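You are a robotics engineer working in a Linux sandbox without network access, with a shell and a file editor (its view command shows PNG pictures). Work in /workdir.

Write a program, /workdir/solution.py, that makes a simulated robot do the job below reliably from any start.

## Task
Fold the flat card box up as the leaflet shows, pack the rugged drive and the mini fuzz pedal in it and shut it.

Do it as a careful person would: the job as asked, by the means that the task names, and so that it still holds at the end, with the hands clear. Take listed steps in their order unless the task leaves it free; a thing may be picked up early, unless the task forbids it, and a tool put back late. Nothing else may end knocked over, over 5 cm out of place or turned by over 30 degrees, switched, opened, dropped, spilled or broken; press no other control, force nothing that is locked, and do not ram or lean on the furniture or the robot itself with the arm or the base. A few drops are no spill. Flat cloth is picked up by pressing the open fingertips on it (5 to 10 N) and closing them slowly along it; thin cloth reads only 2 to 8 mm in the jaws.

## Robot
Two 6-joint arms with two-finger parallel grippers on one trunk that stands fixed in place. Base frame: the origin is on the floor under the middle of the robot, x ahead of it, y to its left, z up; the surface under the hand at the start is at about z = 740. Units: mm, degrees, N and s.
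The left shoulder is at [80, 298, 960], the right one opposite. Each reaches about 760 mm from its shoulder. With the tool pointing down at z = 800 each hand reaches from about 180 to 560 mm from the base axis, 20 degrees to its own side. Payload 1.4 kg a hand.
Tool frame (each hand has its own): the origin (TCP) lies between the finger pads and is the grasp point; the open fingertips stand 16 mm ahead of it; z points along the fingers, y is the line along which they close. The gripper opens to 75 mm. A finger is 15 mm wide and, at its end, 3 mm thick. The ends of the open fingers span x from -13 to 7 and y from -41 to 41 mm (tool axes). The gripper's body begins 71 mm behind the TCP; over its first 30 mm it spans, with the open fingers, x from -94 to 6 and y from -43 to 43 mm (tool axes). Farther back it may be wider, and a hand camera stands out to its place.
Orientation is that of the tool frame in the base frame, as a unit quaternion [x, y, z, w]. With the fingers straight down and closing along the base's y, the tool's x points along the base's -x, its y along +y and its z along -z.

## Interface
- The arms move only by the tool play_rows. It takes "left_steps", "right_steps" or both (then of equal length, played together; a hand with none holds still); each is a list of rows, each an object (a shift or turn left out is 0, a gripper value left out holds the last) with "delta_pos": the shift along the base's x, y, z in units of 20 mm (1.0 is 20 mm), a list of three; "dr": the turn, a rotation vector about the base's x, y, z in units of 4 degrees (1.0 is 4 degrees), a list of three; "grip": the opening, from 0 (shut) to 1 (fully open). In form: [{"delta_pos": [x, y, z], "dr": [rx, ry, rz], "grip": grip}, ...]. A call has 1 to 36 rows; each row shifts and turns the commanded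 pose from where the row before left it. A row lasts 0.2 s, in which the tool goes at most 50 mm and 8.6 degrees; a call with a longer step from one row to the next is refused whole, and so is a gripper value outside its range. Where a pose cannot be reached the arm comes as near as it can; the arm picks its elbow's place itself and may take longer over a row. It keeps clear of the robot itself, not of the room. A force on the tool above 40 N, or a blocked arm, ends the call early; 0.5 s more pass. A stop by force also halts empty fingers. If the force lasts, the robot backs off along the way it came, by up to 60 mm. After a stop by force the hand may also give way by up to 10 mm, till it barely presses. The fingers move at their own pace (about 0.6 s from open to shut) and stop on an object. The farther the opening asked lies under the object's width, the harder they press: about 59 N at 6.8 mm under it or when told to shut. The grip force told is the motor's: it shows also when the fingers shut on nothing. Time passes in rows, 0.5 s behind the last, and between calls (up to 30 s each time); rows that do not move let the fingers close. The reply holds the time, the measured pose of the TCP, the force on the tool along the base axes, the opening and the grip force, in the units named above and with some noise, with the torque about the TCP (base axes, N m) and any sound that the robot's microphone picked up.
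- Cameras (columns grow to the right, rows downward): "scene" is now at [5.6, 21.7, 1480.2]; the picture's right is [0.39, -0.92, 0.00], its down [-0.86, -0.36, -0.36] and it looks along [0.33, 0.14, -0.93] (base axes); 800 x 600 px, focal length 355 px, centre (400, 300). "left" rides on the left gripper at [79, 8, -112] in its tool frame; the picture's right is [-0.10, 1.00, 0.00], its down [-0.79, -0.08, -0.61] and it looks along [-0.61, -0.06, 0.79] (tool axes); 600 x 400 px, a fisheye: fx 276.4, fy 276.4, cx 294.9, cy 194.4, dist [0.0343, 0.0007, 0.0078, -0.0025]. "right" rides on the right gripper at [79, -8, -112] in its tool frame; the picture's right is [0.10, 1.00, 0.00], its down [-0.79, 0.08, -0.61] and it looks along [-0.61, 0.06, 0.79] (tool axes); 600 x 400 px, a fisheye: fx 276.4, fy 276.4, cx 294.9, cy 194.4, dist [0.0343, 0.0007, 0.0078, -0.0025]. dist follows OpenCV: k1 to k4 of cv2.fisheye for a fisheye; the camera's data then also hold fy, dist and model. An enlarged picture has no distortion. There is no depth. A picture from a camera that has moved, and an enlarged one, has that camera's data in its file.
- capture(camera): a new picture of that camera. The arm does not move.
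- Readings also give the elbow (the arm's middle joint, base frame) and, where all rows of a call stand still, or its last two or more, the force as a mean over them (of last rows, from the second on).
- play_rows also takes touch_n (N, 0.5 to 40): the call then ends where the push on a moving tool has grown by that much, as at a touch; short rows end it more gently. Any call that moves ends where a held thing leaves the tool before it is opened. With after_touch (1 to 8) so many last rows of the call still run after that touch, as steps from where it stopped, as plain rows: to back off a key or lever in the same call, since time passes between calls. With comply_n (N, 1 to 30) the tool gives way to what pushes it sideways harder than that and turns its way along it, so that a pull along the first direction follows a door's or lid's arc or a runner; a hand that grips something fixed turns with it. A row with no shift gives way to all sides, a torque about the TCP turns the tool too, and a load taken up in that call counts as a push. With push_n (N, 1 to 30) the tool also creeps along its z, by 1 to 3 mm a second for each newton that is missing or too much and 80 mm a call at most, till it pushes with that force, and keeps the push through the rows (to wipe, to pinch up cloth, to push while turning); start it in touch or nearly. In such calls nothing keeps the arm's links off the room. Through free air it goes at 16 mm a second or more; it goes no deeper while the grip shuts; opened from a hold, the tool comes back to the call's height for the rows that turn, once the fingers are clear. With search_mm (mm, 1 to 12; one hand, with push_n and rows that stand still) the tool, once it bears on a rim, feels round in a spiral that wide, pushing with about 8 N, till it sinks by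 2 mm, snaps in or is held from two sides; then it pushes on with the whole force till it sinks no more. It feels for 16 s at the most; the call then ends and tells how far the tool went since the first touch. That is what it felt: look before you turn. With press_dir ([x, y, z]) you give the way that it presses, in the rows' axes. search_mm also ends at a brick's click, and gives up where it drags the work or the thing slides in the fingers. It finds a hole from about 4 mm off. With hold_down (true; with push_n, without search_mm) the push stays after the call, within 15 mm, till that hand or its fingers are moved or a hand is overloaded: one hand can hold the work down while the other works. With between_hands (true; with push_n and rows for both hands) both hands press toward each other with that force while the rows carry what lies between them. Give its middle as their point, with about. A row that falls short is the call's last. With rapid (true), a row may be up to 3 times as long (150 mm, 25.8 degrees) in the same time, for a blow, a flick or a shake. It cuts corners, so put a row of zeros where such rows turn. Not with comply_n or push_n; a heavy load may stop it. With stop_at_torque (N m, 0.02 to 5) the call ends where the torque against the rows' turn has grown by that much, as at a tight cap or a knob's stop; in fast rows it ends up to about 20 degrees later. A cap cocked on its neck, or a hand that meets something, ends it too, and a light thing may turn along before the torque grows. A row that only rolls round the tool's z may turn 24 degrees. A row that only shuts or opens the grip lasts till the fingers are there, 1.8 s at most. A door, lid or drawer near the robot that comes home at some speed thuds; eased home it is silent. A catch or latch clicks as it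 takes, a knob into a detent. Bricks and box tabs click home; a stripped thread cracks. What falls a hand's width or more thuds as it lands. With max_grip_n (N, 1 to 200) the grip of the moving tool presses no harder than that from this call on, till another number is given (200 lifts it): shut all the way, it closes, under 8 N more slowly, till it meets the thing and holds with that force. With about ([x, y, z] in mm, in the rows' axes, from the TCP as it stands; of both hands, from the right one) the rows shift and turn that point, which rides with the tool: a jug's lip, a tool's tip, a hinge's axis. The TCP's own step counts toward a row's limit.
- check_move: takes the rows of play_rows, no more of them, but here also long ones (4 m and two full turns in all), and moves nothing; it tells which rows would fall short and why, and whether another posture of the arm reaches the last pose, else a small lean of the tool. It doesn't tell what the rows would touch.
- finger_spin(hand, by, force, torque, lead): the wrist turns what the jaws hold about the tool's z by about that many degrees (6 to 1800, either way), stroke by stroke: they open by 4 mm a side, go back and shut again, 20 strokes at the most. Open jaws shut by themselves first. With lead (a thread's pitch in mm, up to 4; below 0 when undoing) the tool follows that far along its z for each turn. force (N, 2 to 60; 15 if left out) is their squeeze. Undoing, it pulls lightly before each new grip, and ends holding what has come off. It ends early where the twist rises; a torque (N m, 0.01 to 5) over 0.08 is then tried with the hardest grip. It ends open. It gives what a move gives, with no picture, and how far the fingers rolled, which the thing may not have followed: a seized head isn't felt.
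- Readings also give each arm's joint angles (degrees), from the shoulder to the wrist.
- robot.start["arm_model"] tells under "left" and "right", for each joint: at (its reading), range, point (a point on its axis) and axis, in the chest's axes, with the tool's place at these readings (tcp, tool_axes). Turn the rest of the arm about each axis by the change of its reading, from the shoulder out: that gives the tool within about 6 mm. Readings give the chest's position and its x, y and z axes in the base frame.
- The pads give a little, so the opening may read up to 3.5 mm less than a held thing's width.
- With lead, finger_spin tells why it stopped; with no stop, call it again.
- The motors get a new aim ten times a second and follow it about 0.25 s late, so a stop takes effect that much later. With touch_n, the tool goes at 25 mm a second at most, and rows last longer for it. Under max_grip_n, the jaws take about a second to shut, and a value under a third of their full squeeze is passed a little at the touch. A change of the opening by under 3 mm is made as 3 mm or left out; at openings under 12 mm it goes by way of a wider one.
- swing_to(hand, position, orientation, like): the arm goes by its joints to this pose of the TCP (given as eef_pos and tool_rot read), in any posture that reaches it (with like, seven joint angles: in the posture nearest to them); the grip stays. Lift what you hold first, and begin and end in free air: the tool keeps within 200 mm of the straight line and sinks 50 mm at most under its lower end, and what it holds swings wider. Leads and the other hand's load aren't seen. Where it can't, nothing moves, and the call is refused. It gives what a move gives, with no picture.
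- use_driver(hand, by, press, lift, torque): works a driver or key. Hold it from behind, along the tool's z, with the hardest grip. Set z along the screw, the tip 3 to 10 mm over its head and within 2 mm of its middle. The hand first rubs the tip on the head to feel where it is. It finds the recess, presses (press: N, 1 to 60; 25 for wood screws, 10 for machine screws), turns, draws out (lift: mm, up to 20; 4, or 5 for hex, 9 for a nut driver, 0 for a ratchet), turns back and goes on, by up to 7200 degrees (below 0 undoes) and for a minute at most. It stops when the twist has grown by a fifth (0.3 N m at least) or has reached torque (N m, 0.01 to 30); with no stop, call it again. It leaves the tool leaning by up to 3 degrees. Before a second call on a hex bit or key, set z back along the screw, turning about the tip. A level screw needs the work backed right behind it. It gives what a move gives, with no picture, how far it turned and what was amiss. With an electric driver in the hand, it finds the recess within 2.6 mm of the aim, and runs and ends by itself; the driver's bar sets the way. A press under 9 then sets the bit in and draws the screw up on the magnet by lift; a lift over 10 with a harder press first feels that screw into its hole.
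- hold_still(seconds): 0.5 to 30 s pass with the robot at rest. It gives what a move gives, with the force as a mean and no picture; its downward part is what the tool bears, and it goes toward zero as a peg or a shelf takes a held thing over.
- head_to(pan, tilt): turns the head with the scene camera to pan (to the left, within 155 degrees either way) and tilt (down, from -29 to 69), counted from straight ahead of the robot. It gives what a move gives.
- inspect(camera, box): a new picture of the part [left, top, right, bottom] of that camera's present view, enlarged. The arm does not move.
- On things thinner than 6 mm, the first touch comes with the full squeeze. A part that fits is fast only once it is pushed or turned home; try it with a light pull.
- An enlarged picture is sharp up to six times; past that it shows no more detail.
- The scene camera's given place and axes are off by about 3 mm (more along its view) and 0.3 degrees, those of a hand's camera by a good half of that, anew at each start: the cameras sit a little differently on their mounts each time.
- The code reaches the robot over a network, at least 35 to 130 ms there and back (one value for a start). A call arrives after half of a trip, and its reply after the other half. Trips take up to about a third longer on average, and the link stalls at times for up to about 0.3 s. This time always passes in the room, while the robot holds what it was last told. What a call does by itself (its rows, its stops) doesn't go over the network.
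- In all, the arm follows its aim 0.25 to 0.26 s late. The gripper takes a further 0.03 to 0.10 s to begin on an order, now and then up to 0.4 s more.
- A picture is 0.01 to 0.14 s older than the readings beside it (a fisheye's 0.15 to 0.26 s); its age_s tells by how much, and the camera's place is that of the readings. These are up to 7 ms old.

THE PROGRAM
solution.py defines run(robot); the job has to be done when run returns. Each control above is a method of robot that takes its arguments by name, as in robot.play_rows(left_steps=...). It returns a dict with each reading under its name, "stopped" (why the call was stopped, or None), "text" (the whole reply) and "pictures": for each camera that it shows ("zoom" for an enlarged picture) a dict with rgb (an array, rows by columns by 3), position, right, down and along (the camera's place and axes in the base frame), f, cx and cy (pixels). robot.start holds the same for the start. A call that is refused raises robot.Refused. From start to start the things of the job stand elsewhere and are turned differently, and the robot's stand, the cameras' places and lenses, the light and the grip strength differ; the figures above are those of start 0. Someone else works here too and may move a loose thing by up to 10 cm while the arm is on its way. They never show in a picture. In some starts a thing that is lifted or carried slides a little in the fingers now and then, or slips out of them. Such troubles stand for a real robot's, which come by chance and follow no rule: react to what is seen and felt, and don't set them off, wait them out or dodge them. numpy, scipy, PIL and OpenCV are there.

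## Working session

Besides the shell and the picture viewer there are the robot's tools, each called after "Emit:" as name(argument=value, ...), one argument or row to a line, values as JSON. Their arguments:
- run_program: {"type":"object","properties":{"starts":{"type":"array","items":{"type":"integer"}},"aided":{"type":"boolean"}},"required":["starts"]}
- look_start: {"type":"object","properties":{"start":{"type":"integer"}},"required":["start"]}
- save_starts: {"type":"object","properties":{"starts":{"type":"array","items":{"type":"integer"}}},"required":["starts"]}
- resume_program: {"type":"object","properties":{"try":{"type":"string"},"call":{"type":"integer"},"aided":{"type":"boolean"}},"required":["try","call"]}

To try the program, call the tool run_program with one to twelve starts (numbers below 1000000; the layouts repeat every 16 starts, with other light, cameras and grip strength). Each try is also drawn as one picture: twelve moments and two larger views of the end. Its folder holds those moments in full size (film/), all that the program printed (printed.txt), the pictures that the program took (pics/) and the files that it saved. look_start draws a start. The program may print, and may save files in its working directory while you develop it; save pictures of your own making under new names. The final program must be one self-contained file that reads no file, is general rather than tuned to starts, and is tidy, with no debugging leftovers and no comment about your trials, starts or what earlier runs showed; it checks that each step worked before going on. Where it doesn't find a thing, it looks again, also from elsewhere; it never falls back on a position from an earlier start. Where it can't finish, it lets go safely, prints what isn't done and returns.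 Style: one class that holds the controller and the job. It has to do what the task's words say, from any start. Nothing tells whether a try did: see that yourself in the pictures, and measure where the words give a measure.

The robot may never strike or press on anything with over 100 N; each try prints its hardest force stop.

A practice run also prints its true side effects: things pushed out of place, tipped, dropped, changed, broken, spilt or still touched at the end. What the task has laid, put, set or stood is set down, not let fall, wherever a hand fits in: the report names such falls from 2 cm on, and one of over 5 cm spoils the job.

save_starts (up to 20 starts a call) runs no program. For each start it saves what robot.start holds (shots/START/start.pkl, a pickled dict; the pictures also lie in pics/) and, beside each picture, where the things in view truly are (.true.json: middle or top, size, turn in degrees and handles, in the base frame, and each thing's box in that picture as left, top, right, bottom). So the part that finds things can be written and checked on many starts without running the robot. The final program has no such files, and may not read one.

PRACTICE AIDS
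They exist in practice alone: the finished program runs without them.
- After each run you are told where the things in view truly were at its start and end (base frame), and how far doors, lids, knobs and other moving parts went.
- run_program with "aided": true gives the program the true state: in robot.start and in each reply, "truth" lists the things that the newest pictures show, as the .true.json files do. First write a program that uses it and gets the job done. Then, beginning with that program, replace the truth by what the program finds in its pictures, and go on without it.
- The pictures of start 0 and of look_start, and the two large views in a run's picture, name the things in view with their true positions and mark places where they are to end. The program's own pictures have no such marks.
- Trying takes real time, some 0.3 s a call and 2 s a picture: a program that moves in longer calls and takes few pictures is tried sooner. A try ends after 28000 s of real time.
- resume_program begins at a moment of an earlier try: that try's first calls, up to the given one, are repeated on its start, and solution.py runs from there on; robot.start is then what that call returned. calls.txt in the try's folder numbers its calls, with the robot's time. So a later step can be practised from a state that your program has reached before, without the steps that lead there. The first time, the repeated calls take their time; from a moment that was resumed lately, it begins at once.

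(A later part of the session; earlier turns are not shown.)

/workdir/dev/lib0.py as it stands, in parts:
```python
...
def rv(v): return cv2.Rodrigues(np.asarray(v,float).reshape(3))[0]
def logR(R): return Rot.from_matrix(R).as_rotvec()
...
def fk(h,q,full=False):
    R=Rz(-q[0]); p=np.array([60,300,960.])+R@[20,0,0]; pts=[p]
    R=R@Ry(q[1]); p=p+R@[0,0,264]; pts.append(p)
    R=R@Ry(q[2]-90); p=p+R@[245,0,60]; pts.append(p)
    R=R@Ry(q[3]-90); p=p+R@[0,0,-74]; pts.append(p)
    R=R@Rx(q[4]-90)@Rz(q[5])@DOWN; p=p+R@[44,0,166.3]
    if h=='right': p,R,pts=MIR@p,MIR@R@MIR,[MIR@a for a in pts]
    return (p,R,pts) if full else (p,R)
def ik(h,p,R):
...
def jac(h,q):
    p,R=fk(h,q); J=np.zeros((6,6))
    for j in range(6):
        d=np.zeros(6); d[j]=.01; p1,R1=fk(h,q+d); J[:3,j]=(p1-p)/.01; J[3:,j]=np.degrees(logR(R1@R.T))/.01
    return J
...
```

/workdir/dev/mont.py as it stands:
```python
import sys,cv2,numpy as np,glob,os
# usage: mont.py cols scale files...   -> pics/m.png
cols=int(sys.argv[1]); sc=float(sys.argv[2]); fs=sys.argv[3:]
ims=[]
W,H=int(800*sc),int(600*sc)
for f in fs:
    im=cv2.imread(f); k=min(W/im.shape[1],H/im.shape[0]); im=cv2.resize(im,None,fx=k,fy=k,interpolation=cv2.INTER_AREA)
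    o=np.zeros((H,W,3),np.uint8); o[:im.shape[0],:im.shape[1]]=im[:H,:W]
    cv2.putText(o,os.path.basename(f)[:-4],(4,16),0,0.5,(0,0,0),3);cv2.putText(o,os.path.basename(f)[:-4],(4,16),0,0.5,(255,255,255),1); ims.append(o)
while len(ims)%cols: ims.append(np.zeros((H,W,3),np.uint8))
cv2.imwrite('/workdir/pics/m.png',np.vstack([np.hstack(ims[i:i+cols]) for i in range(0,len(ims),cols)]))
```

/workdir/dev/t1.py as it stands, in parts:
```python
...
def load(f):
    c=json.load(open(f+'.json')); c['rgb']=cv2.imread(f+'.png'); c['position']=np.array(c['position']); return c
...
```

```bash
cd /workdir; cat > dev/t5.py <<'EOF'
exec(open('dev/lib0.py').read())
from scipy.optimize import least_squares
np.set_printoptions(precision=2)
D=pickle.load(open('dev/cal4.pkl','rb'))
def grav(h,q):
    def U(q):
        p,R,pts=fk(h,q,True); return 9.81e-3*(1.47*(pts[0][2]+pts[1][2])/2+.98*(pts[1][2]+pts[2][2])/2+.87*pts[3][2]+.7*(pts[3]+R[:,2]*75)[2])
    return np.array([-(U(q+np.eye(6)[j]*.1)-U(q))/np.radians(.1) for j in range(6)])
for mode in(0,1,2,3):
  print('mode',mode)
  for (run,h),d in D.items():
    d=[x for x in d if x['e']<.25 and x['n']>100 and np.nanmax(abs(ik(h,x['p'],x['R'])-ik(h,*x['cmd'])))<4]
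    q=[ik(h,x['p'],x['R']) for x in d]; lag=[np.clip((a-ik(h,*x['cmd']))/[.3,1.2,.8,1,.8,.6],-1,1) for a,x in zip(q,d)]; g=[grav(h,a) for a in q]
    def res(y):
        o=[]
        for a,l,gg,x in zip(q,lag,g,d):
            p,R=fk(h,a+y[:6]+(y[15:21]*l if mode&1 else 0)+(y[21:27]*gg if mode&2 else 0))
            o+=[p+R@y[6:9]+y[12:15]-x['pt'],np.degrees(logR(R@rv(np.radians(y[9:12]))@x['Rt'].T))*3]
        return np.r_[np.concatenate(o),y[:6]/10,y[6:9]/4,y[9:12]*2,y[12:15]/2,y[15:]]
    r=least_squares(res,np.zeros(27)); e=r.fun[:len(d)*6].reshape(-1,6)/[1,1,1,3,3,3]; y=r.x
    print(run[-2:],h[0],len(d),'rms',e.std(0),*(('off',y[:6],'cam',y[6:12],'w',y[12:15]) if mode in(0,3) else ()),*(('\n      bl',y[15:21],'g',y[21:]) if mode==3 else ()))
# friction
for j in range(6):
    A=[];B=[]
    for (run,h),d in D.items():
        prev=None
        for x in d:
            qc=ik(h,*x['cmd']); q=ik(h,x['p'],x['R'])
            if prev is not None and np.nanmax(abs(q-qc))<4:
                w=logR(prev[1]@x['cmd'][1].T); v=qc-ik(h,x['cmd'][0]*.9+prev[0]*.1,rv(w*.1)@x['cmd'][1]); v2=qc-ik(h,x['cmd'][0]*.6+prev[0]*.4,rv(w*.4)@x['cmd'][1])
                if abs(v2[j])>4 and v[j]*v2[j]>0:
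                    g=grav(h,q)[j]; s=np.sign(v[j]); A.append([1,g,-s,-s*abs(g)]); B.append((q-qc)[j])
            prev=x['cmd']
    A,B=np.array(A),np.array(B); c=np.linalg.lstsq(A,B,rcond=1e-6)[0]; print(j,len(B),c,(A@c-B).std().round(2),'g range',A[:,1].min().round(1),A[:,1].max().round(1))
EOF
python3 dev/t5.py
```

```text
mode 0
11 l 14 rms [0.94 0.56 0.72 0.24 0.18 0.22] off [ 0.64 -0.27  0.9  -3.58  2.69  1.81] cam [ 1.83  0.73 -3.75  0.06 -0.19 -0.01] w [-8.13 -1.13  1.57]
11 r 14 rms [0.96 1.15 1.34 0.23 0.15 0.29] off [-0.56 -0.08  0.97  1.01 -0.13 -0.36] cam [ 0.61 -0.43 -0.22 -0.15  0.04  0.  ] w [ 7.09  0.4  -0.07]
13 l 14 rms [0.84 0.82 1.09 0.26 0.18 0.29] off [-0.72  0.19  0.82 -0.57  0.21 -2.17] cam [ 0.46 -1.28  0.15  0.04  0.01  0.02] w [ 1.35 -3.16  0.46]
13 r 14 rms [1.11 0.96 1.16 0.29 0.23 0.28] off [-0.16  0.13  0.61  2.56  0.6   0.57] cam [-0.47 -1.98 -0.15 -0.4   0.1   0.03] w [12.32  2.23 -0.6 ]
t9 l 14 rms [1.2  0.83 0.94 0.28 0.23 0.28] off [-0.32 -0.17  1.12 -1.86 -0.37 -0.81] cam [ 1.51 -0.7  -1.84 -0.36 -0.05  0.01] w [-2.37 -1.52 -0.14]
t9 r 8 rms [0.95 1.58 0.66 0.26 0.27 0.29] off [ 0.46 -1.36  2.05 -4.12  0.06  5.27] cam [ 0.07 -0.83 -2.72  0.1   0.04  0.02] w [-7.59 -3.6  -1.59]
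mode 1
11 l 14 rms [0.61 0.54 0.62 0.19 0.14 0.12]
11 r 14 rms [0.65 0.55 0.96 0.21 0.11 0.22]
13 l 14 rms [0.59 0.51 0.99 0.22 0.13 0.25]
13 r 14 rms [0.57 0.68 0.42 0.26 0.19 0.15]
t9 l 14 rms [0.59 0.51 0.84 0.2  0.14 0.19]
t9 r 8 rms [0.37 1.22 0.68 0.21 0.14 0.12]
mode 2
11 l 14 rms [0.87 0.67 0.59 0.22 0.14 0.22]
11 r 14 rms [0.93 1.02 1.22 0.21 0.14 0.29]
13 l 14 rms [0.78 0.88 0.97 0.21 0.17 0.29]
13 r 14 rms [1.15 0.82 0.72 0.29 0.16 0.28]
t9 l 14 rms [1.02 0.95 0.83 0.21 0.15 0.28]
t9 r 8 rms [0.82 1.57 0.73 0.26 0.25 0.28]
mode 3
11 l 14 rms [0.53 0.59 0.54 0.19 0.12 0.12] off [ 0.72 -1.53  0.08 -3.2   2.73  1.8 ] cam [ 1.25  0.47 -2.77  0.11 -0.23 -0.01] w [-7.45 -1.48 -0.13] 
      bl [ 0.11  0.03 -0.    0.11  0.15  0.15] g [-0.    0.08  0.2   0.11  0.52  0.  ]
11 r 14 rms [0.63 0.55 0.95 0.19 0.13 0.21] off [-0.77  0.87 -0.37  1.21 -0.14 -0.52] cam [ 0.53  0.18 -0.8  -0.2  -0.06 -0.  ] w [ 4.94 -0.38  0.64] 
      bl [ 0.19  0.09 -0.01  0.17  0.08  0.15] g [ 0.   -0.03  0.08  0.11  0.66  0.  ]
13 l 14 rms [0.57 0.54 0.91 0.18 0.13 0.25] off [-0.75  0.68 -1.3  -0.48  0.14 -2.25] cam [ 0.1  -1.12  0.44 -0.01 -0.11  0.02] w [-0.14 -2.62  0.89] 
      bl [0.18 0.08 0.03 0.09 0.1  0.08] g [ 0.   -0.02  0.35  0.15 -0.11  0.  ]
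13 r 14 rms [0.46 0.67 0.38 0.26 0.17 0.15] off [-0.45  1.7  -1.28  2.81  0.48  0.35] cam [-0.52 -1.38 -0.9  -0.36 -0.04  0.02] w [9.01 0.2  1.04] 
      bl [ 0.22  0.12 -0.01  0.14  0.14  0.1 ] g [ 0.   -0.04  0.07  0.35  0.53  0.  ]
t9 l 14 rms [0.46 0.54 0.81 0.18 0.13 0.19] off [-0.3  -0.15 -1.19 -1.49 -0.37 -1.  ] cam [ 1.22 -0.93 -0.76 -0.28 -0.17  0.01] w [-3.46 -1.27  0.08] 
      bl [0.18 0.05 0.02 0.23 0.2  0.25] g [-0.    0.01  0.39  0.03  0.06  0.  ]
t9 r 8 rms [0.46 1.13 0.61 0.25 0.13 0.12] off [ 0.21 -2.34  0.28 -4.16 -0.09  5.04] cam [-1.09 -0.01 -0.46  0.12 -0.1   0.01] w [-7.61 -1.56 -1.55] 
      bl [ 0.18  0.05 -0.01  0.09  0.28  0.04] g [ 0.    0.02  0.51 -0.2   0.29  0.  ]
0 30 [0.05 0.   0.3  0.  ] 0.21 g range -0.0 -0.0
1 45 [-0.4   0.05  0.11  0.17] 0.32 g range 5.4 12.9
2 60 [ 2.37 -0.45  0.69  0.09] 0.55 g range 4.5 5.7
3 57 [0.02 0.52 1.15 0.05] 0.4 g range -0.1 0.9
4 49 [ 0.02  1.24  1.12 -1.27] 0.18 g range -0.2 0.2
5 46 [0.06 0.   0.87 0.  ] 0.18 g range -0.0 -0.0
```

```bash
cd /workdir; cat > dev/t6.py <<'EOF'
exec(open('dev/lib0.py').read())
np.set_printoptions(precision=2)
D=pickle.load(open('dev/cal4.pkl','rb'))
for (run,h),d in D.items():
    A=[];B=[];A2=[];B2=[]
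    for x in d:
        q=ik(h,x['p'],x['R']); dq=ik(h,*x['cmd'])-q
        if np.nanmax(abs(dq))>4 or q[2]<60: continue
        J=jac(h,q); J[:3]*=57.3e-3; M=np.linalg.inv(J.T)*np.radians(dq)
        A.append(M[:3]);B.append(x['r'][h+'_ft_force']);A2.append(M[3:]);B2.append(x['r'][h+'_wrist_torque'])
    A,B,A2,B2=np.vstack(A),np.hstack(B),np.vstack(A2),np.hstack(B2); c=np.linalg.lstsq(A,B,rcond=None)[0]; print(run,h,c,(A@c-B).std().round(2),B.std().round(2),np.polyfit(A2@c,B2,1))
EOF
python3 dev/t6.py
```

```text
runs/004_start11 left [-31.54 -49.72 -38.68  -5.18  -3.68  -2.46] 1.56 5.03 [0.07 0.05]
runs/004_start11 right [-52.94 -69.84  -2.78 -19.93  -2.32   1.08] 1.91 5.99 [ 0.03 -0.02]
runs/004_start13 left [-52.49 -48.46 -50.12   3.76  -0.63  -0.04] 0.99 5.14 [0.07 0.04]
runs/004_start13 right [-55.46 -60.53 -26.94  -7.26  -0.11   6.6 ] 0.88 5.79 [ 0.04 -0.03]
runs/004_start9 left [-40.1  -52.14 -24.71 -10.6  -12.55  -5.54] 1.46 5.45 [0.06 0.05]
runs/004_start9 right [-53.05 -54.49 -34.15   6.02  18.14 -11.45] 1.56 6.08 [-0.   -0.01]
```

```bash
cd /workdir; cat > dev/t6.py <<'EOF'
exec(open('dev/lib0.py').read())
from scipy.optimize import least_squares
np.set_printoptions(precision=2)
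D=pickle.load(open('dev/cal4.pkl','rb'))
for (run,h),d in D.items():
    X=[]
    for x in d:
        q=ik(h,x['p'],x['R']); dq=ik(h,*x['cmd'])-q
        if np.nanmax(abs(dq))>4 or q[2]<50: continue
        J=jac(h,q); J[:3]*=57.3e-3; X.append((J,np.radians(dq),np.r_[x['r'][h+'_ft_force'],x['r'][h+'_wrist_torque']]))
    def res(y):
        o=[]
        for J,dq,w in X:
            o.append((np.linalg.solve(J@J.T+np.diag([y[6]**2]*3+[y[7]**2]*3),-J@(y[:6]*dq))-w)*[1,1,1,15,15,15])
        return np.concatenate(o)
    r=least_squares(res,[80,80,80,10,10,10,.01,.01]); print(h,r.x,r.fun.reshape(-1,6).std(0))
EOF
python3 dev/t6.py
```

```text
left [ 9.8  26.65 29.27  5.28  7.71  8.23 -0.    4.96] [6.06 4.18 1.78 2.02 1.7  1.26]
right [25.43 27.85 12.53 10.48  5.6   8.5  -0.    5.27] [6.33 6.77 1.27 1.54 1.69 1.46]
left [16.71 33.13 37.85  2.94  7.32  6.18  0.    5.63] [5.2  4.04 1.67 2.13 1.37 1.29]
right [24.03 30.9  18.24  4.01  5.84  9.02 -0.    0.86] [5.92 6.47 1.53 1.74 1.56 0.91]
left [12.77 23.27 32.62  4.93  7.16  6.2   0.    4.69] [5.58 4.   1.69 1.64 1.3  0.99]
right [23.93 24.42 28.73 14.1   6.38 15.14 -0.   10.13] [6.11 5.81 1.26 1.6  0.9  1.59]
```

```bash
cd /workdir; cat > dev/t6.py <<'EOF'
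exec(open('dev/lib0.py').read())
np.set_printoptions(precision=2)
D=pickle.load(open('dev/cal4.pkl','rb'))
for n in (6,3):
  for (run,h),d in D.items():
    A=[];B=[];A2=[];B2=[]
    for x in d:
        q=ik(h,x['p'],x['R']); dq=ik(h,*x['cmd'])-q
        if np.nanmax(abs(dq))>4 or q[2]<50: continue
        J=jac(h,q); J[:3]*=57.3e-3
        A.append(-np.linalg.pinv(J[:3,:n].T)*np.radians(dq[:n]));B.append(x['r'][h+'_ft_force'])
        A2.append(-np.linalg.pinv(J[3:,3:].T)*np.radians(dq[3:]));B2.append(x['r'][h+'_wrist_torque'])
    A,B,A2,B2=np.vstack(A),np.hstack(B),np.vstack(A2),np.hstack(B2); c=np.linalg.lstsq(A,B,rcond=None)[0];c2=np.linalg.lstsq(A2,B2,rcond=None)[0]; print(h,c,(A@c-B).std().round(2),c2,(A2@c2-B2).std().round(3))
EOF
python3 dev/t6.py
```

```text
left [ 69.66  13.65 165.03  -8.35  -2.7   -9.58] 2.46 [5.18 6.63 4.64] 0.045
right [-20.27  29.12 137.55  -9.49 -20.08 246.24] 3.66 [4.15 6.18 4.06] 0.046
left [ 32.07  32.3  251.09  26.03  -7.76 -38.87] 2.19 [4.84 6.25 5.29] 0.043
right [-61.83  13.48 209.09 -39.41 -78.23  33.91] 2.52 [5.13 5.83 4.75] 0.043
left [ 50.45  14.52 182.95 -10.87 -29.75 125.43] 2.2 [5.63 6.26 5.8 ] 0.029
right [ -1.67  29.09 188.32  30.62 -48.56 341.3 ] 2.65 [3.51 5.83 5.25] 0.029
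left [53.78  5.07 65.59] 3.16 [5.18 6.63 4.64] 0.045
right [-0.51 28.8  54.08] 3.76 [4.15 6.18 4.06] 0.046
left [ 29.     9.   106.04] 2.57 [4.84 6.25 5.29] 0.043
right [ -0.64  14.77 102.  ] 3.0 [5.13 5.83 4.75] 0.043
left [39.54  1.06 87.54] 2.77 [5.63 6.26 5.8 ] 0.029
right [-0.22 28.93 71.53] 3.18 [3.51 5.83 5.25] 0.029
```

```bash
cd /workdir; cat > dev/a_math.py <<'EOF'
import cv2
import numpy as np
from scipy.ndimage import gaussian_filter1d, map_coordinates
from scipy.optimize import least_squares
from scipy.spatial.transform import Rotation

TABLE = 740.0
CARD = 3.0
HANDS = ('left', 'right')
SIGN = {'left': 1, 'right': -1}
OTHER = {'left': 'right', 'right': 'left'}
UP = np.array([0.0, 0.0, 1.0])
DOWN = np.diag([-1.0, 1.0, -1.0])
MIRROR = np.diag([1.0, -1.0, 1.0])

# The arm: six joints in degrees, the right arm being the mirror image of the left one.
JOINT_LOW = np.array([-148.0, -88, 2, -88, 2, -118])
JOINT_HIGH = np.array([173.0, 118, 175, 88, 178, 118])
STIFFNESS = np.array([80.0, 80, 80, 10, 10, 10])
BACKLASH = np.array([0.18, 0.07, 0.0, 0.14, 0.15, 0.14])
WRIST_TO_TCP = np.array([44.0, 0.0, 166.3])
TCP_TO_TIP = np.array([-3.0, 0.0, 16.0])


def turn(vector):
    """Rotation matrix of a rotation vector in degrees."""
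    return cv2.Rodrigues(np.radians(np.asarray(vector, float)))[0]


def turn_of(matrix):
    return Rotation.from_matrix(matrix).as_rotvec(degrees=True)


def rx(angle):
    return turn([angle, 0, 0])


def ry(angle):
    return turn([0, angle, 0])


def rz(angle):
    return turn([0, 0, angle])


def cosd(angle):
    return np.cos(np.radians(angle))


def sind(angle):
    return np.sin(np.radians(angle))


def atand(y, x):
    return np.degrees(np.arctan2(y, x))


def wrap(angle, period=360):
    return (angle + period / 2) % period - period / 2


def links(hand, q):
    """Shoulder, elbow, the two wrist points and the TCP, and the tool's axes."""
    axes = rz(-q[0])
    points = [np.array([60.0, 300.0, 960.0]) + axes @ [20, 0, 0]]
    for angle, link in ((q[1], [0, 0, 264]), (q[2] - 90, [245, 0, 60]), (q[3] - 90, [0, 0, -74])):
        axes = axes @ ry(angle)
        points.append(points[-1] + axes @ link)
    axes = axes @ rx(q[4] - 90) @ rz(q[5]) @ DOWN
    points = np.array(points + [points[-1] + axes @ WRIST_TO_TCP])
    if hand == 'right':
        return points @ MIRROR, MIRROR @ axes @ MIRROR
    return points, axes


def forward(hand, q):
    points, axes = links(hand, q)
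    return points[-1], axes


def inverse(hand, tcp, axes):
    """Joint angles for a TCP pose; NaN where the arm is too short."""
    if hand == 'right':
        tcp, axes = MIRROR @ tcp, MIRROR @ axes @ MIRROR
    wrist = tcp - axes @ WRIST_TO_TCP - [60, 300, 960]
    swing = -atand(wrist[1], wrist[0])
    m = rz(swing) @ axes @ DOWN
    pitch, roll, spin = atand(m[0, 2], m[2, 2]), atand(-m[1, 2], np.hypot(m[1, 0], m[1, 1])), atand(m[1, 0], m[1, 1])
    x, _, z = rz(swing) @ wrist - [20, 0, 0] + ry(pitch) @ [0, 0, 74]
    reach, upper, fore = np.hypot(x, z), 264.0, np.hypot(245, 60)
    if not 30 < reach < upper + fore:
        return np.full(6, np.nan)
    lift = atand(x, z) - np.degrees(np.arccos((upper**2 + reach**2 - fore**2) / (2 * upper * reach)))
    bend = 180 + atand(60, 245) - np.degrees(np.arccos((upper**2 + fore**2 - reach**2) / (2 * upper * fore)))
    return np.array([swing, lift, bend, pitch - lift - bend + 180, roll + 90, spin])


def jacobian(hand, q):
    """Millimetres of the fingertip for each degree of a joint."""
    def tip(angles):
        tcp, axes = forward(hand, angles)
        return tcp + axes @ TCP_TO_TIP
    here = tip(q)
    return np.array([(tip(q + step) - here) / 0.01 for step in 0.01 * np.eye(6)]).T


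def weight_torques(q):
    """Torque (N m) of the arm's own weight on the shoulder, the elbow and the first wrist joint."""
    points, axes = links('left', np.r_[0, q[1:]])
    x = points[:, 0]
    middles = np.array([(x[0] + x[1]) / 2, (x[1] + x[2]) / 2, x[3], x[3] + 75 * axes[0, 2]])
    weights = 9.81e-3 * np.array([1.47, 0.98, 0.87, 0.7])
    return np.array([weights[j:] @ (middles[j:] - x[j]) for j in range(3)])


def project(camera, points):
    """Pixel indices of points in the base frame."""
    x, y, z = np.moveaxis((np.asarray(points, float) - camera['position']) @ camera['axes'], -1, 0)
    if camera.get('model') == 'fisheye':
        radius = np.hypot(x, y) + 1e-9
        angle = np.minimum(np.arctan2(radius, z), 1.6)
        scale = angle * np.polyval(np.r_[camera['dist'][::-1], 1], angle**2) / radius
    else:
        scale = 1 / np.maximum(z, 1.0)
    return np.stack([camera['cx'] - 0.5 + camera['f'] * x * scale,
                     camera['cy'] - 0.5 + camera.get('fy', camera['f']) * y * scale], -1)


def sample(image, pixels, outside=0.0):
    return map_coordinates(image, [pixels[..., 1], pixels[..., 0]], order=1, cval=outside)

EOF
cat > dev/b_card.py <<'EOF'

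# The blank, in the box's frame: x from the floor's middle toward the lid, y to the left, z up.
def both_sides(half):
    return half + [(x, -y) for x, y in half[::-1]]


def blank_panels():
    """name: (parent, point on the crease, axis of the crease, outline)."""
    panels = {
        'floor': (None, None, None, both_sides([(66.6, 91.4), (-66.6, 91.4)])),
        'front': ('floor', (-66.6, 0), (0, 1), both_sides([(-66.6, 93.4), (-110.5, 93.4)])),
        'top': ('front', (-109.8, 0), (0, 1), both_sides([(-110.5, 89.5), (-116.4, 89.5)])),
        'inner': ('top', (-116.4, 0), (0, 1), both_sides(
            [(-116.4, 89.3), (-157.7, 86.4), (-157.7, 68), (-160.7, 66), (-160.7, 35), (-157.7, 33)])),
        'back': ('floor', (66.6, 0), (0, -1), both_sides([(110.5, 92), (66.6, 92)])),
        'lid': ('back', (109.6, 0), (0, -1), both_sides([(233.6, 88), (110.5, 88)])),
        'flap': ('lid', (232.6, 0), (0, -1), both_sides([(268.6, 72), (233.6, 83)])),
    }
    for hand, s in SIGN.items():
        def own(outline):
            return [(x, s * y) for x, y in outline[::s]]
        panels[hand + ' side'] = ('floor', (0, s * 91.4), (s, 0), own(
            [(64, 91.4), (64, 135), (-64, 135), (-64, 91.4)]))
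        panels[hand + ' front ear'] = (hand + ' side', (-63.1, 0), (0, 1), own(
            [(-64, 95), (-64, 133.4), (-99.5, 133.4), (-119.3, 123), (-119.3, 95)]))
        panels[hand + ' back ear'] = (hand + ' side', (63.1, 0), (0, -1), own(
            [(115, 95), (115, 123), (94.5, 133.4), (64, 133.4), (64, 95)]))
        panels[hand + ' wing'] = ('lid', (0, s * 87.1), (s, 0), own(
            [(227.5, 87.1), (214, 122.6), (156, 122.6), (145, 118), (134, 112), (124.5, 104), (118.5, 95),
             (116.5, 87.1)]))
    return panels


PANELS = blank_panels()


def blank_rim():
    """Points along the flat blank's outline that have open table beside them, and their outward normals."""
    outlines = [np.float32(panel[3]) for panel in PANELS.values()]
    points, normals = [], []
    for outline in outlines:
        for a, b in zip(np.roll(outline, 1, 0), outline):
            length = np.linalg.norm(b - a)
            along = (b - a) / length
            normal = np.array([along[1], -along[0]])
            for run in np.arange(2.5, length - 2, 4):
                point = a + run * along
                if all(cv2.pointPolygonTest(other, (point + gap * normal).tolist(), False) < 0
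                       for other in outlines for gap in (1, 5, 9)):
                    points.append([*point, 0])
                    normals.append([*normal, 0])
    return np.array(points), np.array(normals)


RIM, RIM_NORMALS = blank_rim()


def lean(tilt, toward, spin=0):
    """Tool axes: spun about the vertical, then tilted so that the fingers point toward that heading."""
    return rz(toward) @ ry(-tilt) @ rz(spin - toward) @ DOWN

EOF
cat > dev/c_ctrl.py <<'EOF'

class BoxPacker:
    def __init__(self, robot):
        self.robot = robot
        self.now = robot.start
        self.heard = ''
        self.aim = {hand: self.read_pose(hand) for hand in HANDS}
        self.opening = {hand: 75.0 for hand in HANDS}
        self.push = {hand: np.zeros(3) for hand in HANDS}
        self.way = {hand: np.zeros(6) for hand in HANDS}
        self.trim = {hand: np.zeros((2, 6)) for hand in HANDS}
        self.eased = {hand: True for hand in HANDS}
        self.errors = {hand: np.zeros(15) for hand in HANDS}
        self.sightings = {hand: [] for hand in HANDS}
        self.scene_shift = np.zeros(3)
        self.overview = None
        self.box = None
        self.folds = {name: 0.0 for name in PANELS if name != 'floor'}

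    # ---- readings

    def call(self, name, **arguments):
        reply = getattr(self.robot, name)(**arguments)
        if 'left_eef_pos' in reply:
            self.now = reply
        return reply

    def read_pose(self, hand):
        return np.array(self.now[hand + '_eef_pos']), Rotation.from_quat(self.now[hand + '_tool_rot']).as_matrix()

    def joints(self, hand):
        told = np.delete(self.now[hand + '_joint angles'], 2)
        fine = inverse(hand, *self.read_pose(hand))
        return fine if np.all(abs(fine - told) < 1) else told

    def true_tcp(self, hand, q, way, errors):
        tcp, axes = forward(hand, q + errors[:6] - BACKLASH * way)
        return tcp + errors[6:9], axes

    def tip(self, hand):
        """Where the point between the fingertips truly is, and the tool's axes."""
        tcp, axes = self.true_tcp(hand, self.joints(hand), self.way[hand], self.errors[hand])
        return tcp + axes @ TCP_TO_TIP, axes

    def joints_for(self, hand, tip, axes):
        errors = self.errors[hand]
        return inverse(hand, tip - axes @ TCP_TO_TIP - errors[6:9], axes) - errors[:6]

    def reaches(self, hand, tip, axes, margin=3):
        q = self.joints_for(hand, tip, axes)
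        return bool(np.all(q > JOINT_LOW + margin) and np.all(q < JOINT_HIGH - margin) and q[2] > 22 + 2 * margin)

    # ---- motion

    def lead(self, hand, q, way, push):
        """How far each joint's command must lie ahead of it to overcome its friction and to give the push."""
        shoulder, elbow, wrist = weight_torques(q)
        friction = np.array([0.33, 0.11 + 0.17 * abs(shoulder), 1.15, 1.2, 1.05, 0.87])
        sag = np.array([0, 0.05 * shoulder - 0.4, 0, 0.5 * wrist, 0, 0])
        ahead = (friction + self.trim[hand][0]) * way - sag + self.trim[hand][1]
        if push.any():
            ahead += np.degrees(np.degrees(jacobian(hand, q).T @ push) / 1000 / STIFFNESS)
        return ahead

    def move(self, speed=40, spin=25, free=False, by_joints=False, options=None, **paths):
        """Take the hands through their waypoints together; speed and spin are in mm and degrees a second.

        A waypoint holds any of: at (fingertip), axes, gap (opening, mm) and push (force, N)."""
        paths = {hand: path if isinstance(path, list) else [path] for hand, path in paths.items()}
        state, track = {}, {hand: [] for hand in paths}
        for hand in paths:
            at, axes = self.tip(hand)
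            state[hand] = dict(at=at, axes=axes, gap=self.opening[hand], push=self.push[hand])
        for k in range(max(map(len, paths.values()))):
            goals = {hand: {**state[hand], **(path[k] if k < len(path) else {})} for hand, path in paths.items()}
            seconds = 0
            for hand, goal in goals.items():
                seconds = max(seconds, np.linalg.norm(goal['at'] - state[hand]['at']) / speed, goal.pop('seconds', 0),
                              np.linalg.norm(turn_of(goal['axes'] @ state[hand]['axes'].T)) / spin,
                              abs(goal['gap'] - state[hand]['gap']) / 100,
                              np.linalg.norm(goal['push'] - state[hand]['push']) / 25)
            count = max(1, int(np.ceil(seconds / 0.2 - 0.2)))
            for hand, goal in goals.items():
                old = state[hand]
                swing = turn_of(goal['axes'] @ old['axes'].T)
                ends = [self.joints_for(hand, end['at'], end['axes']) for end in (old, goal)]
                for part in np.arange(1, count + 1) / count:
                    at, gap, push = (old[key] + part * (goal[key] - old[key]) for key in ('at', 'gap', 'push'))
                    q = (ends[0] + part * (ends[1] - ends[0]) if by_joints
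                         else self.joints_for(hand, at, turn(part * swing) @ old['axes']))
                    if not (np.all(q > JOINT_LOW - 2) and np.all(q < JOINT_HIGH + 2)):
                        raise RuntimeError(f'the {hand} hand does not reach {np.round(at)} {q}')
                    track[hand].append((q, gap, push))
            state = goals
        return self.play(track, free, options or {})

    def play(self, track, free, options):
        """Send joint tracks as rows, each joint led by its friction. An idle arm is eased into its friction."""
        commands, ends = {}, {}
        count = max(map(len, track.values()))
        for hand in HANDS:
            q = self.joints(hand)
            if hand in track:
                slack, way = self.way[hand], np.zeros(6)
                last = q - BACKLASH * slack
                commands[hand] = []
                for q, gap, push in track[hand]:
                    way, slack = (np.clip(old + (q - last) / 0.08, -1, 1) for old in (way, slack))
                    last, motor = q, q + BACKLASH * slack
                    commands[hand].append((motor + self.lead(hand, q, way, push), gap))
                ends[hand] = motor, way
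                self.way[hand], self.push[hand], self.eased[hand] = slack, push, False
            elif not self.eased[hand]:
                commands[hand] = [(q + self.lead(hand, q, np.zeros(6), self.push[hand]), self.opening[hand])] * count
                self.eased[hand] = True
        rows = {hand: [] for hand in commands}
        for k in range(count):
            steps = {}
            for hand in commands:
                tcp, axes = forward(hand, np.clip(commands[hand][k][0], JOINT_LOW + 0.5, JOINT_HIGH - 0.5))
                steps[hand] = tcp - self.aim[hand][0], turn_of(axes @ self.aim[hand][1].T)
                self.aim[hand] = tcp, axes
            parts = 1 + int(max(max(np.linalg.norm(shift) / 49, np.linalg.norm(swing) / 8.5)
                                for shift, swing in steps.values()))
            for hand, (shift, swing) in steps.items():
                row = dict(delta_pos=(shift / parts / 20).tolist(), dr=(swing / parts / 4).tolist())
                gap = commands[hand][k][1]
                if gap != self.opening[hand]:
                    row['grip'], self.opening[hand] = float(np.clip(gap / 75, 0, 1)), gap
                rows[hand] += [row] * parts
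        for first in range(0, max(map(len, rows.values())), 36):
            reply = self.call('play_rows', **{hand + '_steps': rows[hand][first:first + 36] for hand in rows}, **options)
            if reply['stopped']:
                for hand in rows:
                    self.aim[hand] = self.read_pose(hand)
                return reply
        if free:
            for hand, (motor, way) in ends.items():
                short = np.clip(motor - self.joints(hand), -0.8, 0.8) * (abs(way) == 1)
                self.trim[hand] += 0.25 * np.array([short * way, short])
        return reply

    def go(self, hand, at, axes, gap=None, speed=60, spin=30, by_joints=False, within=None):
        """Move through free air; with within, correct until the fingertip is that near."""
        point = dict(at=np.asarray(at, float), axes=axes, gap=self.opening[hand] if gap is None else gap,
                     push=np.zeros(3))
        self.move(speed, spin, True, by_joints, **{hand: dict(point)})
        for _ in range(3 if within else 0):
            if np.linalg.norm(self.tip(hand)[0] - at) < within:
                break
            self.move(speed, spin, True, **{hand: dict(point, seconds=0.4)})

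    def park(self, *hands):
        self.move(200, 40, True, True, **{hand: dict(at=np.array([250.0, SIGN[hand] * 380, 960]), axes=DOWN)
                                          for hand in hands})

    # ---- the box's frame

    def on_box(self, x, y, z=0.0):
        return np.array([*self.box[:2], TABLE]) + rz(self.box[2]) @ [x, y, z]

    def in_box(self, point):
        return (np.asarray(point) - [*self.box[:2], TABLE]) @ rz(self.box[2])

    # ---- pictures

    def picture(self, reply, name):
        camera = dict(reply['pictures'][name])
        u, _, v = np.linalg.svd(np.array([camera['right'], camera['down'], camera['along']]).T)
        camera.update(axes=u @ v, position=np.array(camera['position'], float))
        rgb = camera['rgb'].astype(np.float32)
        camera['light'] = rgb.mean(-1)
        camera['warmth'] = (rgb[..., 0] - rgb[..., 2]) / (camera['light'] + 15)
        return camera

    def look(self, at=None, span=300):
        """A picture from the head: the whole view, or an enlarged one span mm high round a point."""
        if at is None:
            camera = self.overview = self.picture(self.call('capture', camera='scene'), 'scene')
        else:
            view = self.overview
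            half = np.clip(span / 2 * view['f'] / ((at - view['position']) @ view['axes'][:, 2]), 50, 290)
            half = np.array([half * 4 / 3, half])
            middle = np.clip(project(view, at), half, [800, 600] - half)
            frame = [int(value) for value in (*(middle - half), *(middle + half))]
            camera = self.picture(self.call('inspect', camera='scene', box=frame), 'zoom')
        return dict(camera, position=camera['position'] + self.scene_shift)

    def fit_rim(self, camera, place, count, radii):
        """Fit count numbers, with which place(numbers, points) puts the flat blank into the picture."""
        numbers = np.zeros(count)
        for radius in radii:
            here = place(numbers, RIM)
            facing = ((camera['position'] - here) * (place(numbers, RIM + RIM_NORMALS) - here)).sum(1) > 0
            rim = RIM + np.where(facing, 0, CARD)[:, None] * UP
            pixels = project(camera, place(numbers, rim))
            along = project(camera, place(numbers, rim + np.cross(UP, RIM_NORMALS))) - pixels
            normals = along[:, ::-1] * [-1, 1] / (np.linalg.norm(along, axis=1)[:, None] + 1e-9)
            steps = np.arange(-radius - 3, radius + 3.1, 0.5)
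            lines = pixels[:, None] + normals[:, None] * steps[:, None]
            drop = np.nan_to_num(-gaussian_filter1d(sample(camera['warmth'], lines, np.nan), 1.5, axis=1, order=1))
            drop *= np.roll(sample(camera['light'], lines), -5, 1) > 50
            best = drop[:, 6:-6].argmax(1) + 6
            before, peak, after = (drop[np.arange(len(best)), best + k] for k in (-1, 0, 1))
            found = (peak > 0.025) & (peak > before) & (peak > after)
            if found.sum() < 40:
                return None
            offset = steps[best] + 0.25 * (before - after) / (before - 2 * peak + after - 1e-9)
            edges, normals, rim = (pixels + normals * offset[:, None])[found], normals[found], rim[found]
            fit = least_squares(
                lambda x: np.r_[((project(camera, place(x, rim)) - edges) * normals).sum(1), 0.02 * x],
                numbers, loss='cauchy', f_scale=radius / 8)
            numbers = fit.x
        return numbers, int((abs(fit.fun[:-count]) < 0.8).sum()), np.linalg.inv(fit.jac.T @ fit.jac)

    def refine_blank(self, with_height=False):
        camera = self.look(self.on_box(50, 0), 560)
        box = self.box

        def place(x, points):
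            return points @ rz(box[2] + x[2]).T + [box[0] + x[0], box[1] + x[1], TABLE + x[3:].sum()]
        fit = self.fit_rim(camera, place, 4 if with_height else 3, (24, 14, 8, 4, 4))
        if fit is None or fit[1] < 110:
            return False
        self.box = box + fit[0][:3]
        self.scene_shift[2] -= fit[0][3:].sum()
        return True

    def hand_view(self, hand):
        """A picture from a hand, placed where that camera truly is as far as the arm's errors are known."""
        camera = self.picture(self.call('capture', camera=hand), hand)
        tcp, axes = forward(hand, self.joints(hand))
        camera['arm'] = self.joints(hand), self.way[hand].copy(), (camera['position'] - tcp) @ axes, axes.T @ camera['axes']
        camera['position'], camera['axes'] = self.camera_pose(hand, camera['arm'], self.errors[hand])
        return camera

    def camera_pose(self, hand, arm, errors):
        q, way, mount, mount_axes = arm
        tcp, axes = self.true_tcp(hand, q, way, errors)
        return tcp + axes @ (mount + errors[9:12]), axes @ turn(errors[12:]) @ mount_axes

    def sight_blank(self, hand):
        """Learn the arm's errors from where its camera sees the flat blank."""
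        camera = self.hand_view(hand)
        eye, origin, heading = camera['position'], self.on_box(0, 0), rz(self.box[2])
        first = np.zeros(3)
        if len(self.sightings[hand]) < 2:
            warmth = cv2.GaussianBlur(np.clip(camera['warmth'], 0, 0.7), (0, 0), 3)
            inner, outer = ((RIM[::2] + side * RIM_NORMALS[::2]) @ heading.T + origin - eye for side in (-9, 9))
            grid = np.stack(np.meshgrid(*[np.arange(-8, 8.1, 2)] * 3), -1).reshape(-1, 3)
            first = max(grid, key=lambda x: np.nansum(sample(warmth, project(camera, inner @ turn(x) + eye), np.nan)
                                                      - sample(warmth, project(camera, outer @ turn(x) + eye), np.nan)))

        def place(x, points):
            return (points @ heading.T + origin - eye - x[:3]) @ turn(first + x[3:]) + eye
        fit = self.fit_rim(camera, place, 6, (20, 14, 9, 6, 4, 4))
        if fit is None or fit[1] < 70:
            return False
        x, _, spread = fit
        weight = np.linalg.cholesky(np.linalg.inv(spread + np.diag([0.6**2] * 3 + [0.17**2] * 3))).T
        self.sightings[hand].append((camera['arm'], eye + x[:3], turn(first + x[3:]) @ camera['axes'], weight))
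        usual = np.array([1, 1.5, 1.5, 4, 4, 4, 6, 6, 2, 1.7, 1.7, 1.7, 0.2, 0.2, 0.2])

        def misfit(errors):
            parts = [errors / usual]
            for arm, position, axes, weight in self.sightings[hand]:
                at, model_axes = self.camera_pose(hand, arm, errors)
                parts.append(weight @ np.r_[position - at, turn_of(axes @ model_axes.T)])
            return np.concatenate(parts)
        self.errors[hand] = least_squares(misfit, self.errors[hand], loss='soft_l1', f_scale=2).x
        self.note('sight', hand, fit[1], x, first)
        return True

    def calibrate(self, hand):
        s = SIGN[hand]
        for x, y, z, tilt, roll, spin in ((0, 70, 130, 20, 0, 0), (20, 70, 80, 25, -25, 80), (-20, 90, 60, 10, -20, 30),
                                          (40, 20, 70, 40, 0, 0), (40, 60, 70, 20, 20, -30), (0, 0, 80, 30, 15, -80),
                                          (-50, 40, 70, 10, -15, -40), (60, 60, 70, 30, 10, 60)):
            at = self.on_box(x, s * y, z)
            bearing = atand(at[1] - s * 300, at[0] - 60)
            for more in (0, 10, 20, 30):
                axes = rz(bearing) @ ry(-tilt - more) @ rx(s * roll) @ rz(s * spin) @ DOWN
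                if tilt + more <= 50 and self.reaches(hand, at, axes, 8):
                    self.go(hand, at, axes, 0, 150, 40, by_joints=True)
                    self.call('hold_still', seconds=0.5)
                    self.sight_blank(hand)
                    break

EOF
cat > dev/z_dev.py <<'EOF'

import pickle, base64, traceback, zlib
np.set_printoptions(precision=1, suppress=True, linewidth=220)
SHORT={'left side':'ls','right side':'rs','left front ear':'lf','right front ear':'rf','left back ear':'lb','right back ear':'rb','front wall':'F','wall top':'T','inner wall':'I','back wall':'B','lid':'L','lid flap':'fl','left lid wing':'lw','right lid wing':'rw'}
class Dev(BoxPacker):
    def __init__(self, robot):
        super().__init__(robot)
        self.n=0; self.truth={t['name']:t for t in robot.start.get('truth') or []}; self.states={}; self.shots=[]
        self.out=open('log.txt','w')
        if STATE:
            self.__dict__.update(pickle.loads(zlib.decompress(base64.b64decode(STATE))))
    def note(self,*a):
        print(self.n,*[round(x,1) if isinstance(x,float) else x for x in a],file=self.out,flush=True)
    def dump(self):
        d={k:v for k,v in self.__dict__.items() if k not in('robot','now','out','states','shots')}
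        if d['overview']: d['overview']={k:v for k,v in d['overview'].items() if np.ndim(v)<2 or k=='axes'}
        return pickle.dumps(d)
    def mark(self,name):
        self.states[name]=(self.n,self.dump()); pickle.dump(self.states,open('states.pkl','wb')); self.note('=== MARK',name,'t',self.now['t'])
    def call(self,name,**kw):
        r=super().call(name,**kw); self.n+=1
        if r['stopped']: self.note('STOPPED',r['stopped'])
        extra=[l for l in r['text'].split('\n') if not l.startswith(('t:','left_','right_','left joints','right joints','chest','head pan','taken')) and 'times; it has' not in l]
        if extra: self.note('TEXT',extra)
        if r.get('pictures'):
            self.seen={t['name']:t for t in r.get('truth') or []}; self.truth.update(self.seen)
            for k,c in r['pictures'].items():
                self.shots.append(dict(n=self.n,cam=k,truth=self.seen,now={a:b for a,b in self.now.items() if a not in('pictures','truth','text')},state=self.dump()))
            pickle.dump(self.shots,open('shots.pkl','wb'))
        return r
    def move(self,*a,**kw):
        r=super().move(*a,**kw)
        if VERBOSE:
            for h in HANDS:
                if h in kw:
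                    w=[x for x in (kw[h] if isinstance(kw[h],list) else [kw[h]]) if 'at' in x]
                    p=self.tip(h)[0]; B=rz(self.box[2]) if self.box is not None else np.eye(3)
                    self.note('  ',h[0],self.in_box(p) if self.box is not None else p,'err',(p-w[-1]['at'])@B if w else '','F',np.array(r[h+'_ft_force'])@B,'w',r[h+'_gripper_width'])
        return r
    def tell(self):
        b=self.seen.get('flat card box')
        return ' '.join(f"{SHORT[k[14:]]}={t['now']:.0f}" for k,t in sorted(self.seen.items()) if k[14:] in SHORT and 'now' in t)+(f" box={b['centre']},{b['yaw']+90},tilt{b['tilt']}" if b else '')
    def snap(self,label='',at=(0,0,20),span=330,cam=None):
        if cam: self.call('capture',camera=cam)
        else: self.look(self.on_box(*at),span)
        self.note('SNAP',label,self.tell())

def run(robot):
    d=Dev(robot)
    try: experiment(d)
    except Exception: d.note(traceback.format_exc()); print('EXC')
    d.mark('end')
EOF
cat > dev/mk.py <<'EOF'
# mk.py experiment.py [run mark] : builds solution.py; prints the call number to resume from
import sys,pickle,base64,glob,zlib
src=''.join(open(f).read() for f in sorted(glob.glob('/workdir/dev/[a-z]_*.py')))
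st=''
if len(sys.argv)>2:
    n,s=pickle.load(open(glob.glob(f'/workdir/runs/{sys.argv[2]}*')[0]+'/states.pkl','rb'))[sys.argv[3]]; st=base64.b64encode(zlib.compress(s)).decode(); print('resume call',n)
open('/workdir/solution.py','w').write(src+f'\nSTATE={st!r}\nVERBOSE=True\n'+open(sys.argv[1]).read())
EOF
cat > dev/e3.py <<'EOF'
def experiment(d):
    t=d.truth['flat card box']; d.box=np.array([*t['centre'][:2],t['yaw']+90])
    d.call('head_to',pan=10,tilt=62); d.park(*HANDS); d.look()
    d.note(d.refine_blank(True),d.box,d.scene_shift)
    for h in HANDS:
        d.calibrate(h); d.note(d.errors[h],d.trim[h]); d.park(h)
    d.note(d.refine_blank(),d.box)
    d.mark('cal')
    for h in HANDS:
        s=SIGN[h]; A=rz(d.box[2])@lean(25,-s*70,-s*10)
        d.go(h,d.on_box(0,s*60,60),A,0,150,by_joints=True)
        for p in [(0,60,20),(20,60,20),(20,40,20),(20,45,25),(0,60,10),(2,62,10),(0,60,6)]:
            d.go(h,d.on_box(p[0],s*p[1],p[2]),A,speed=30)
        d.snap(at=(0,s*60,5),span=100); d.snap(cam=h)
        for f in (3,6,12,20):
            d.move(**{h:dict(at=d.on_box(0,s*60,3),push=-f*UP)})
        d.snap(at=(0,s*60,5),span=100); d.snap(cam=h)
        d.go(h,d.on_box(0,s*60,60),A); d.park(h)
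EOF
python3 dev/mk.py dev/e3.py
```

```text
(no output)
```

Emit:
run_program(
  starts=[2],
  aided=true,
)

```text
start 2: the program ran to its end; ended at 115 s after 91 calls; force stops 0; side effects: none; picture: runs/005_start2/film.png
truly, at the start (base frame, mm): flat card box middle [430.0, 100.0, 741.0], turned -83.0 degrees; rugged drive middle [468.0, -135.0, 749.0], turned 177.0 degrees; flat card box inside top [432.0, 100.0, 743.0], turned -83.0 degrees; mini fuzz pedal middle [333.0, -101.0, 756.0], turned -61.0 degrees; folded teal t-shirt middle [414.0, 507.0, 771.0], turned -89.0 degrees; folded teal t-shirt middle [423.0, 512.0, 750.0], turned -91.0 degrees; cleaner bottle cap middle [291.0, -370.0, 748.0], turned 90.0 degrees; caddy middle [414.0, -550.0, 766.0], turned -90.0 degrees; duster middle [436.0, -294.0, 756.0], its own corners [[422.0, -178.0, 742.0], [363.0, -267.0, 741.0], [352.0, -387.0, 741.0], [504.0, -300.0, 741.0]], 29% lying open; head cleaner bottle middle [545.0, -385.0, 780.0], turned -90.0 degrees; cracked roller middle [375.0, -750.0, 747.0], turned -90.0 degrees; flat card box left front ear middle [327.0, 201.0, 741.0], turned to -0.0 degrees (shut 90.0, open 0.0); swab tube middle [550.0, -265.0, 780.0], turned -90.0 degrees; flat card box left side middle [417.0, 212.0, 741.0], turned to 0.0 degrees (shut 90.0, open 0.0); teal t-shirt middle [699.0, 520.0, 775.0], its own corners (two of the hem, then the upper outer ends) [[618.0, 525.0, 742.0], [694.0, 543.0, 741.0], [715.0, 422.0, 741.0], [638.0, 593.0, 743.0]], the middle of its top edge [790.0, 468.0, 742.0], 17% lying open; flat card box left back ear middle [504.0, 222.0, 741.0], turned to 0.0 degrees (shut 90.0, open 0.0)
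truly, at the end (base frame, mm): flat card box middle [422.0, 100.0, 741.0], turned -83.0 degrees; rugged drive middle [468.0, -135.0, 749.0], turned 177.0 degrees; flat card box inside top [424.0, 100.0, 743.0], turned -83.0 degrees; mini fuzz pedal middle [333.0, -101.0, 756.0], turned -61.0 degrees; cleaner bottle cap middle [291.0, -370.0, 748.0], turned 90.0 degrees; folded teal t-shirt middle [414.0, 507.0, 771.0], turned -89.0 degrees; duster middle [436.0, -294.0, 756.0], its own corners [[422.0, -178.0, 742.0], [363.0, -267.0, 741.0], [352.0, -387.0, 741.0], [504.0, -300.0, 741.0]], 29% lying open; flat card box left front ear middle [319.0, 201.0, 742.0], turned to 0.0 degrees (shut 90.0, open 0.0); folded teal t-shirt middle [423.0, 512.0, 750.0], turned -91.0 degrees; flat card box left side middle [409.0, 212.0, 742.0], turned to 0.1 degrees (shut 90.0, open 0.0); caddy middle [414.0, -550.0, 766.0], turned -90.0 degrees; head cleaner bottle middle [545.0, -385.0, 780.0], turned -90.0 degrees; swab tube middle [550.0, -265.0, 780.0], turned -90.0 degrees; flat card box left back ear middle [496.0, 222.0, 742.0], turned to 0.0 degrees (shut 90.0, open 0.0); flat card box inner wall middle [285.0, 84.0, 742.0], turned to -0.0 degrees (shut 90.0, open 0.0); flat card box wall top middle [310.0, 86.0, 742.0], turned to -0.0 degrees (shut 90.0, open 0.0)
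truly, parts that move: flat card box left front ear turns from 90 (shut) to 0 (open) degrees: -0 at the start, -0 to -0 on the way, 0 at the end; flat card box left side turns from 90 (shut) to 0 (open) degrees: 0 at the start, 0 to 0.1 on the way, 0.1 at the end; flat card box left back ear turns from 90 (shut) to 0 (open) degrees: 0 at the start, 0 to 0 on the way, 0 at the end; flat card box inner wall turns from 90 (shut) to 0 (open) degrees: -0 at the start, -0 to -0 on the way, -0 at the end; flat card box wall top turns from 90 (shut) to 0 (open) degrees: -0 at the start, -0 to -0 on the way, -0 at the end; flat card box front wall turns from 90 (shut) to 0 (open) degrees: -0 at the start, -0 to -0 on the way, 0 at the end; flat card box back wall turns from 90 (shut) to 0 (open) degrees: -0 at the start, -0 to 0.1 on the way, 0 at the end; flat card box right side turns from 90 (shut) to 0 (open) degrees: 0 at the start, 0 to 0.1 on the way, 0.1 at the end
```

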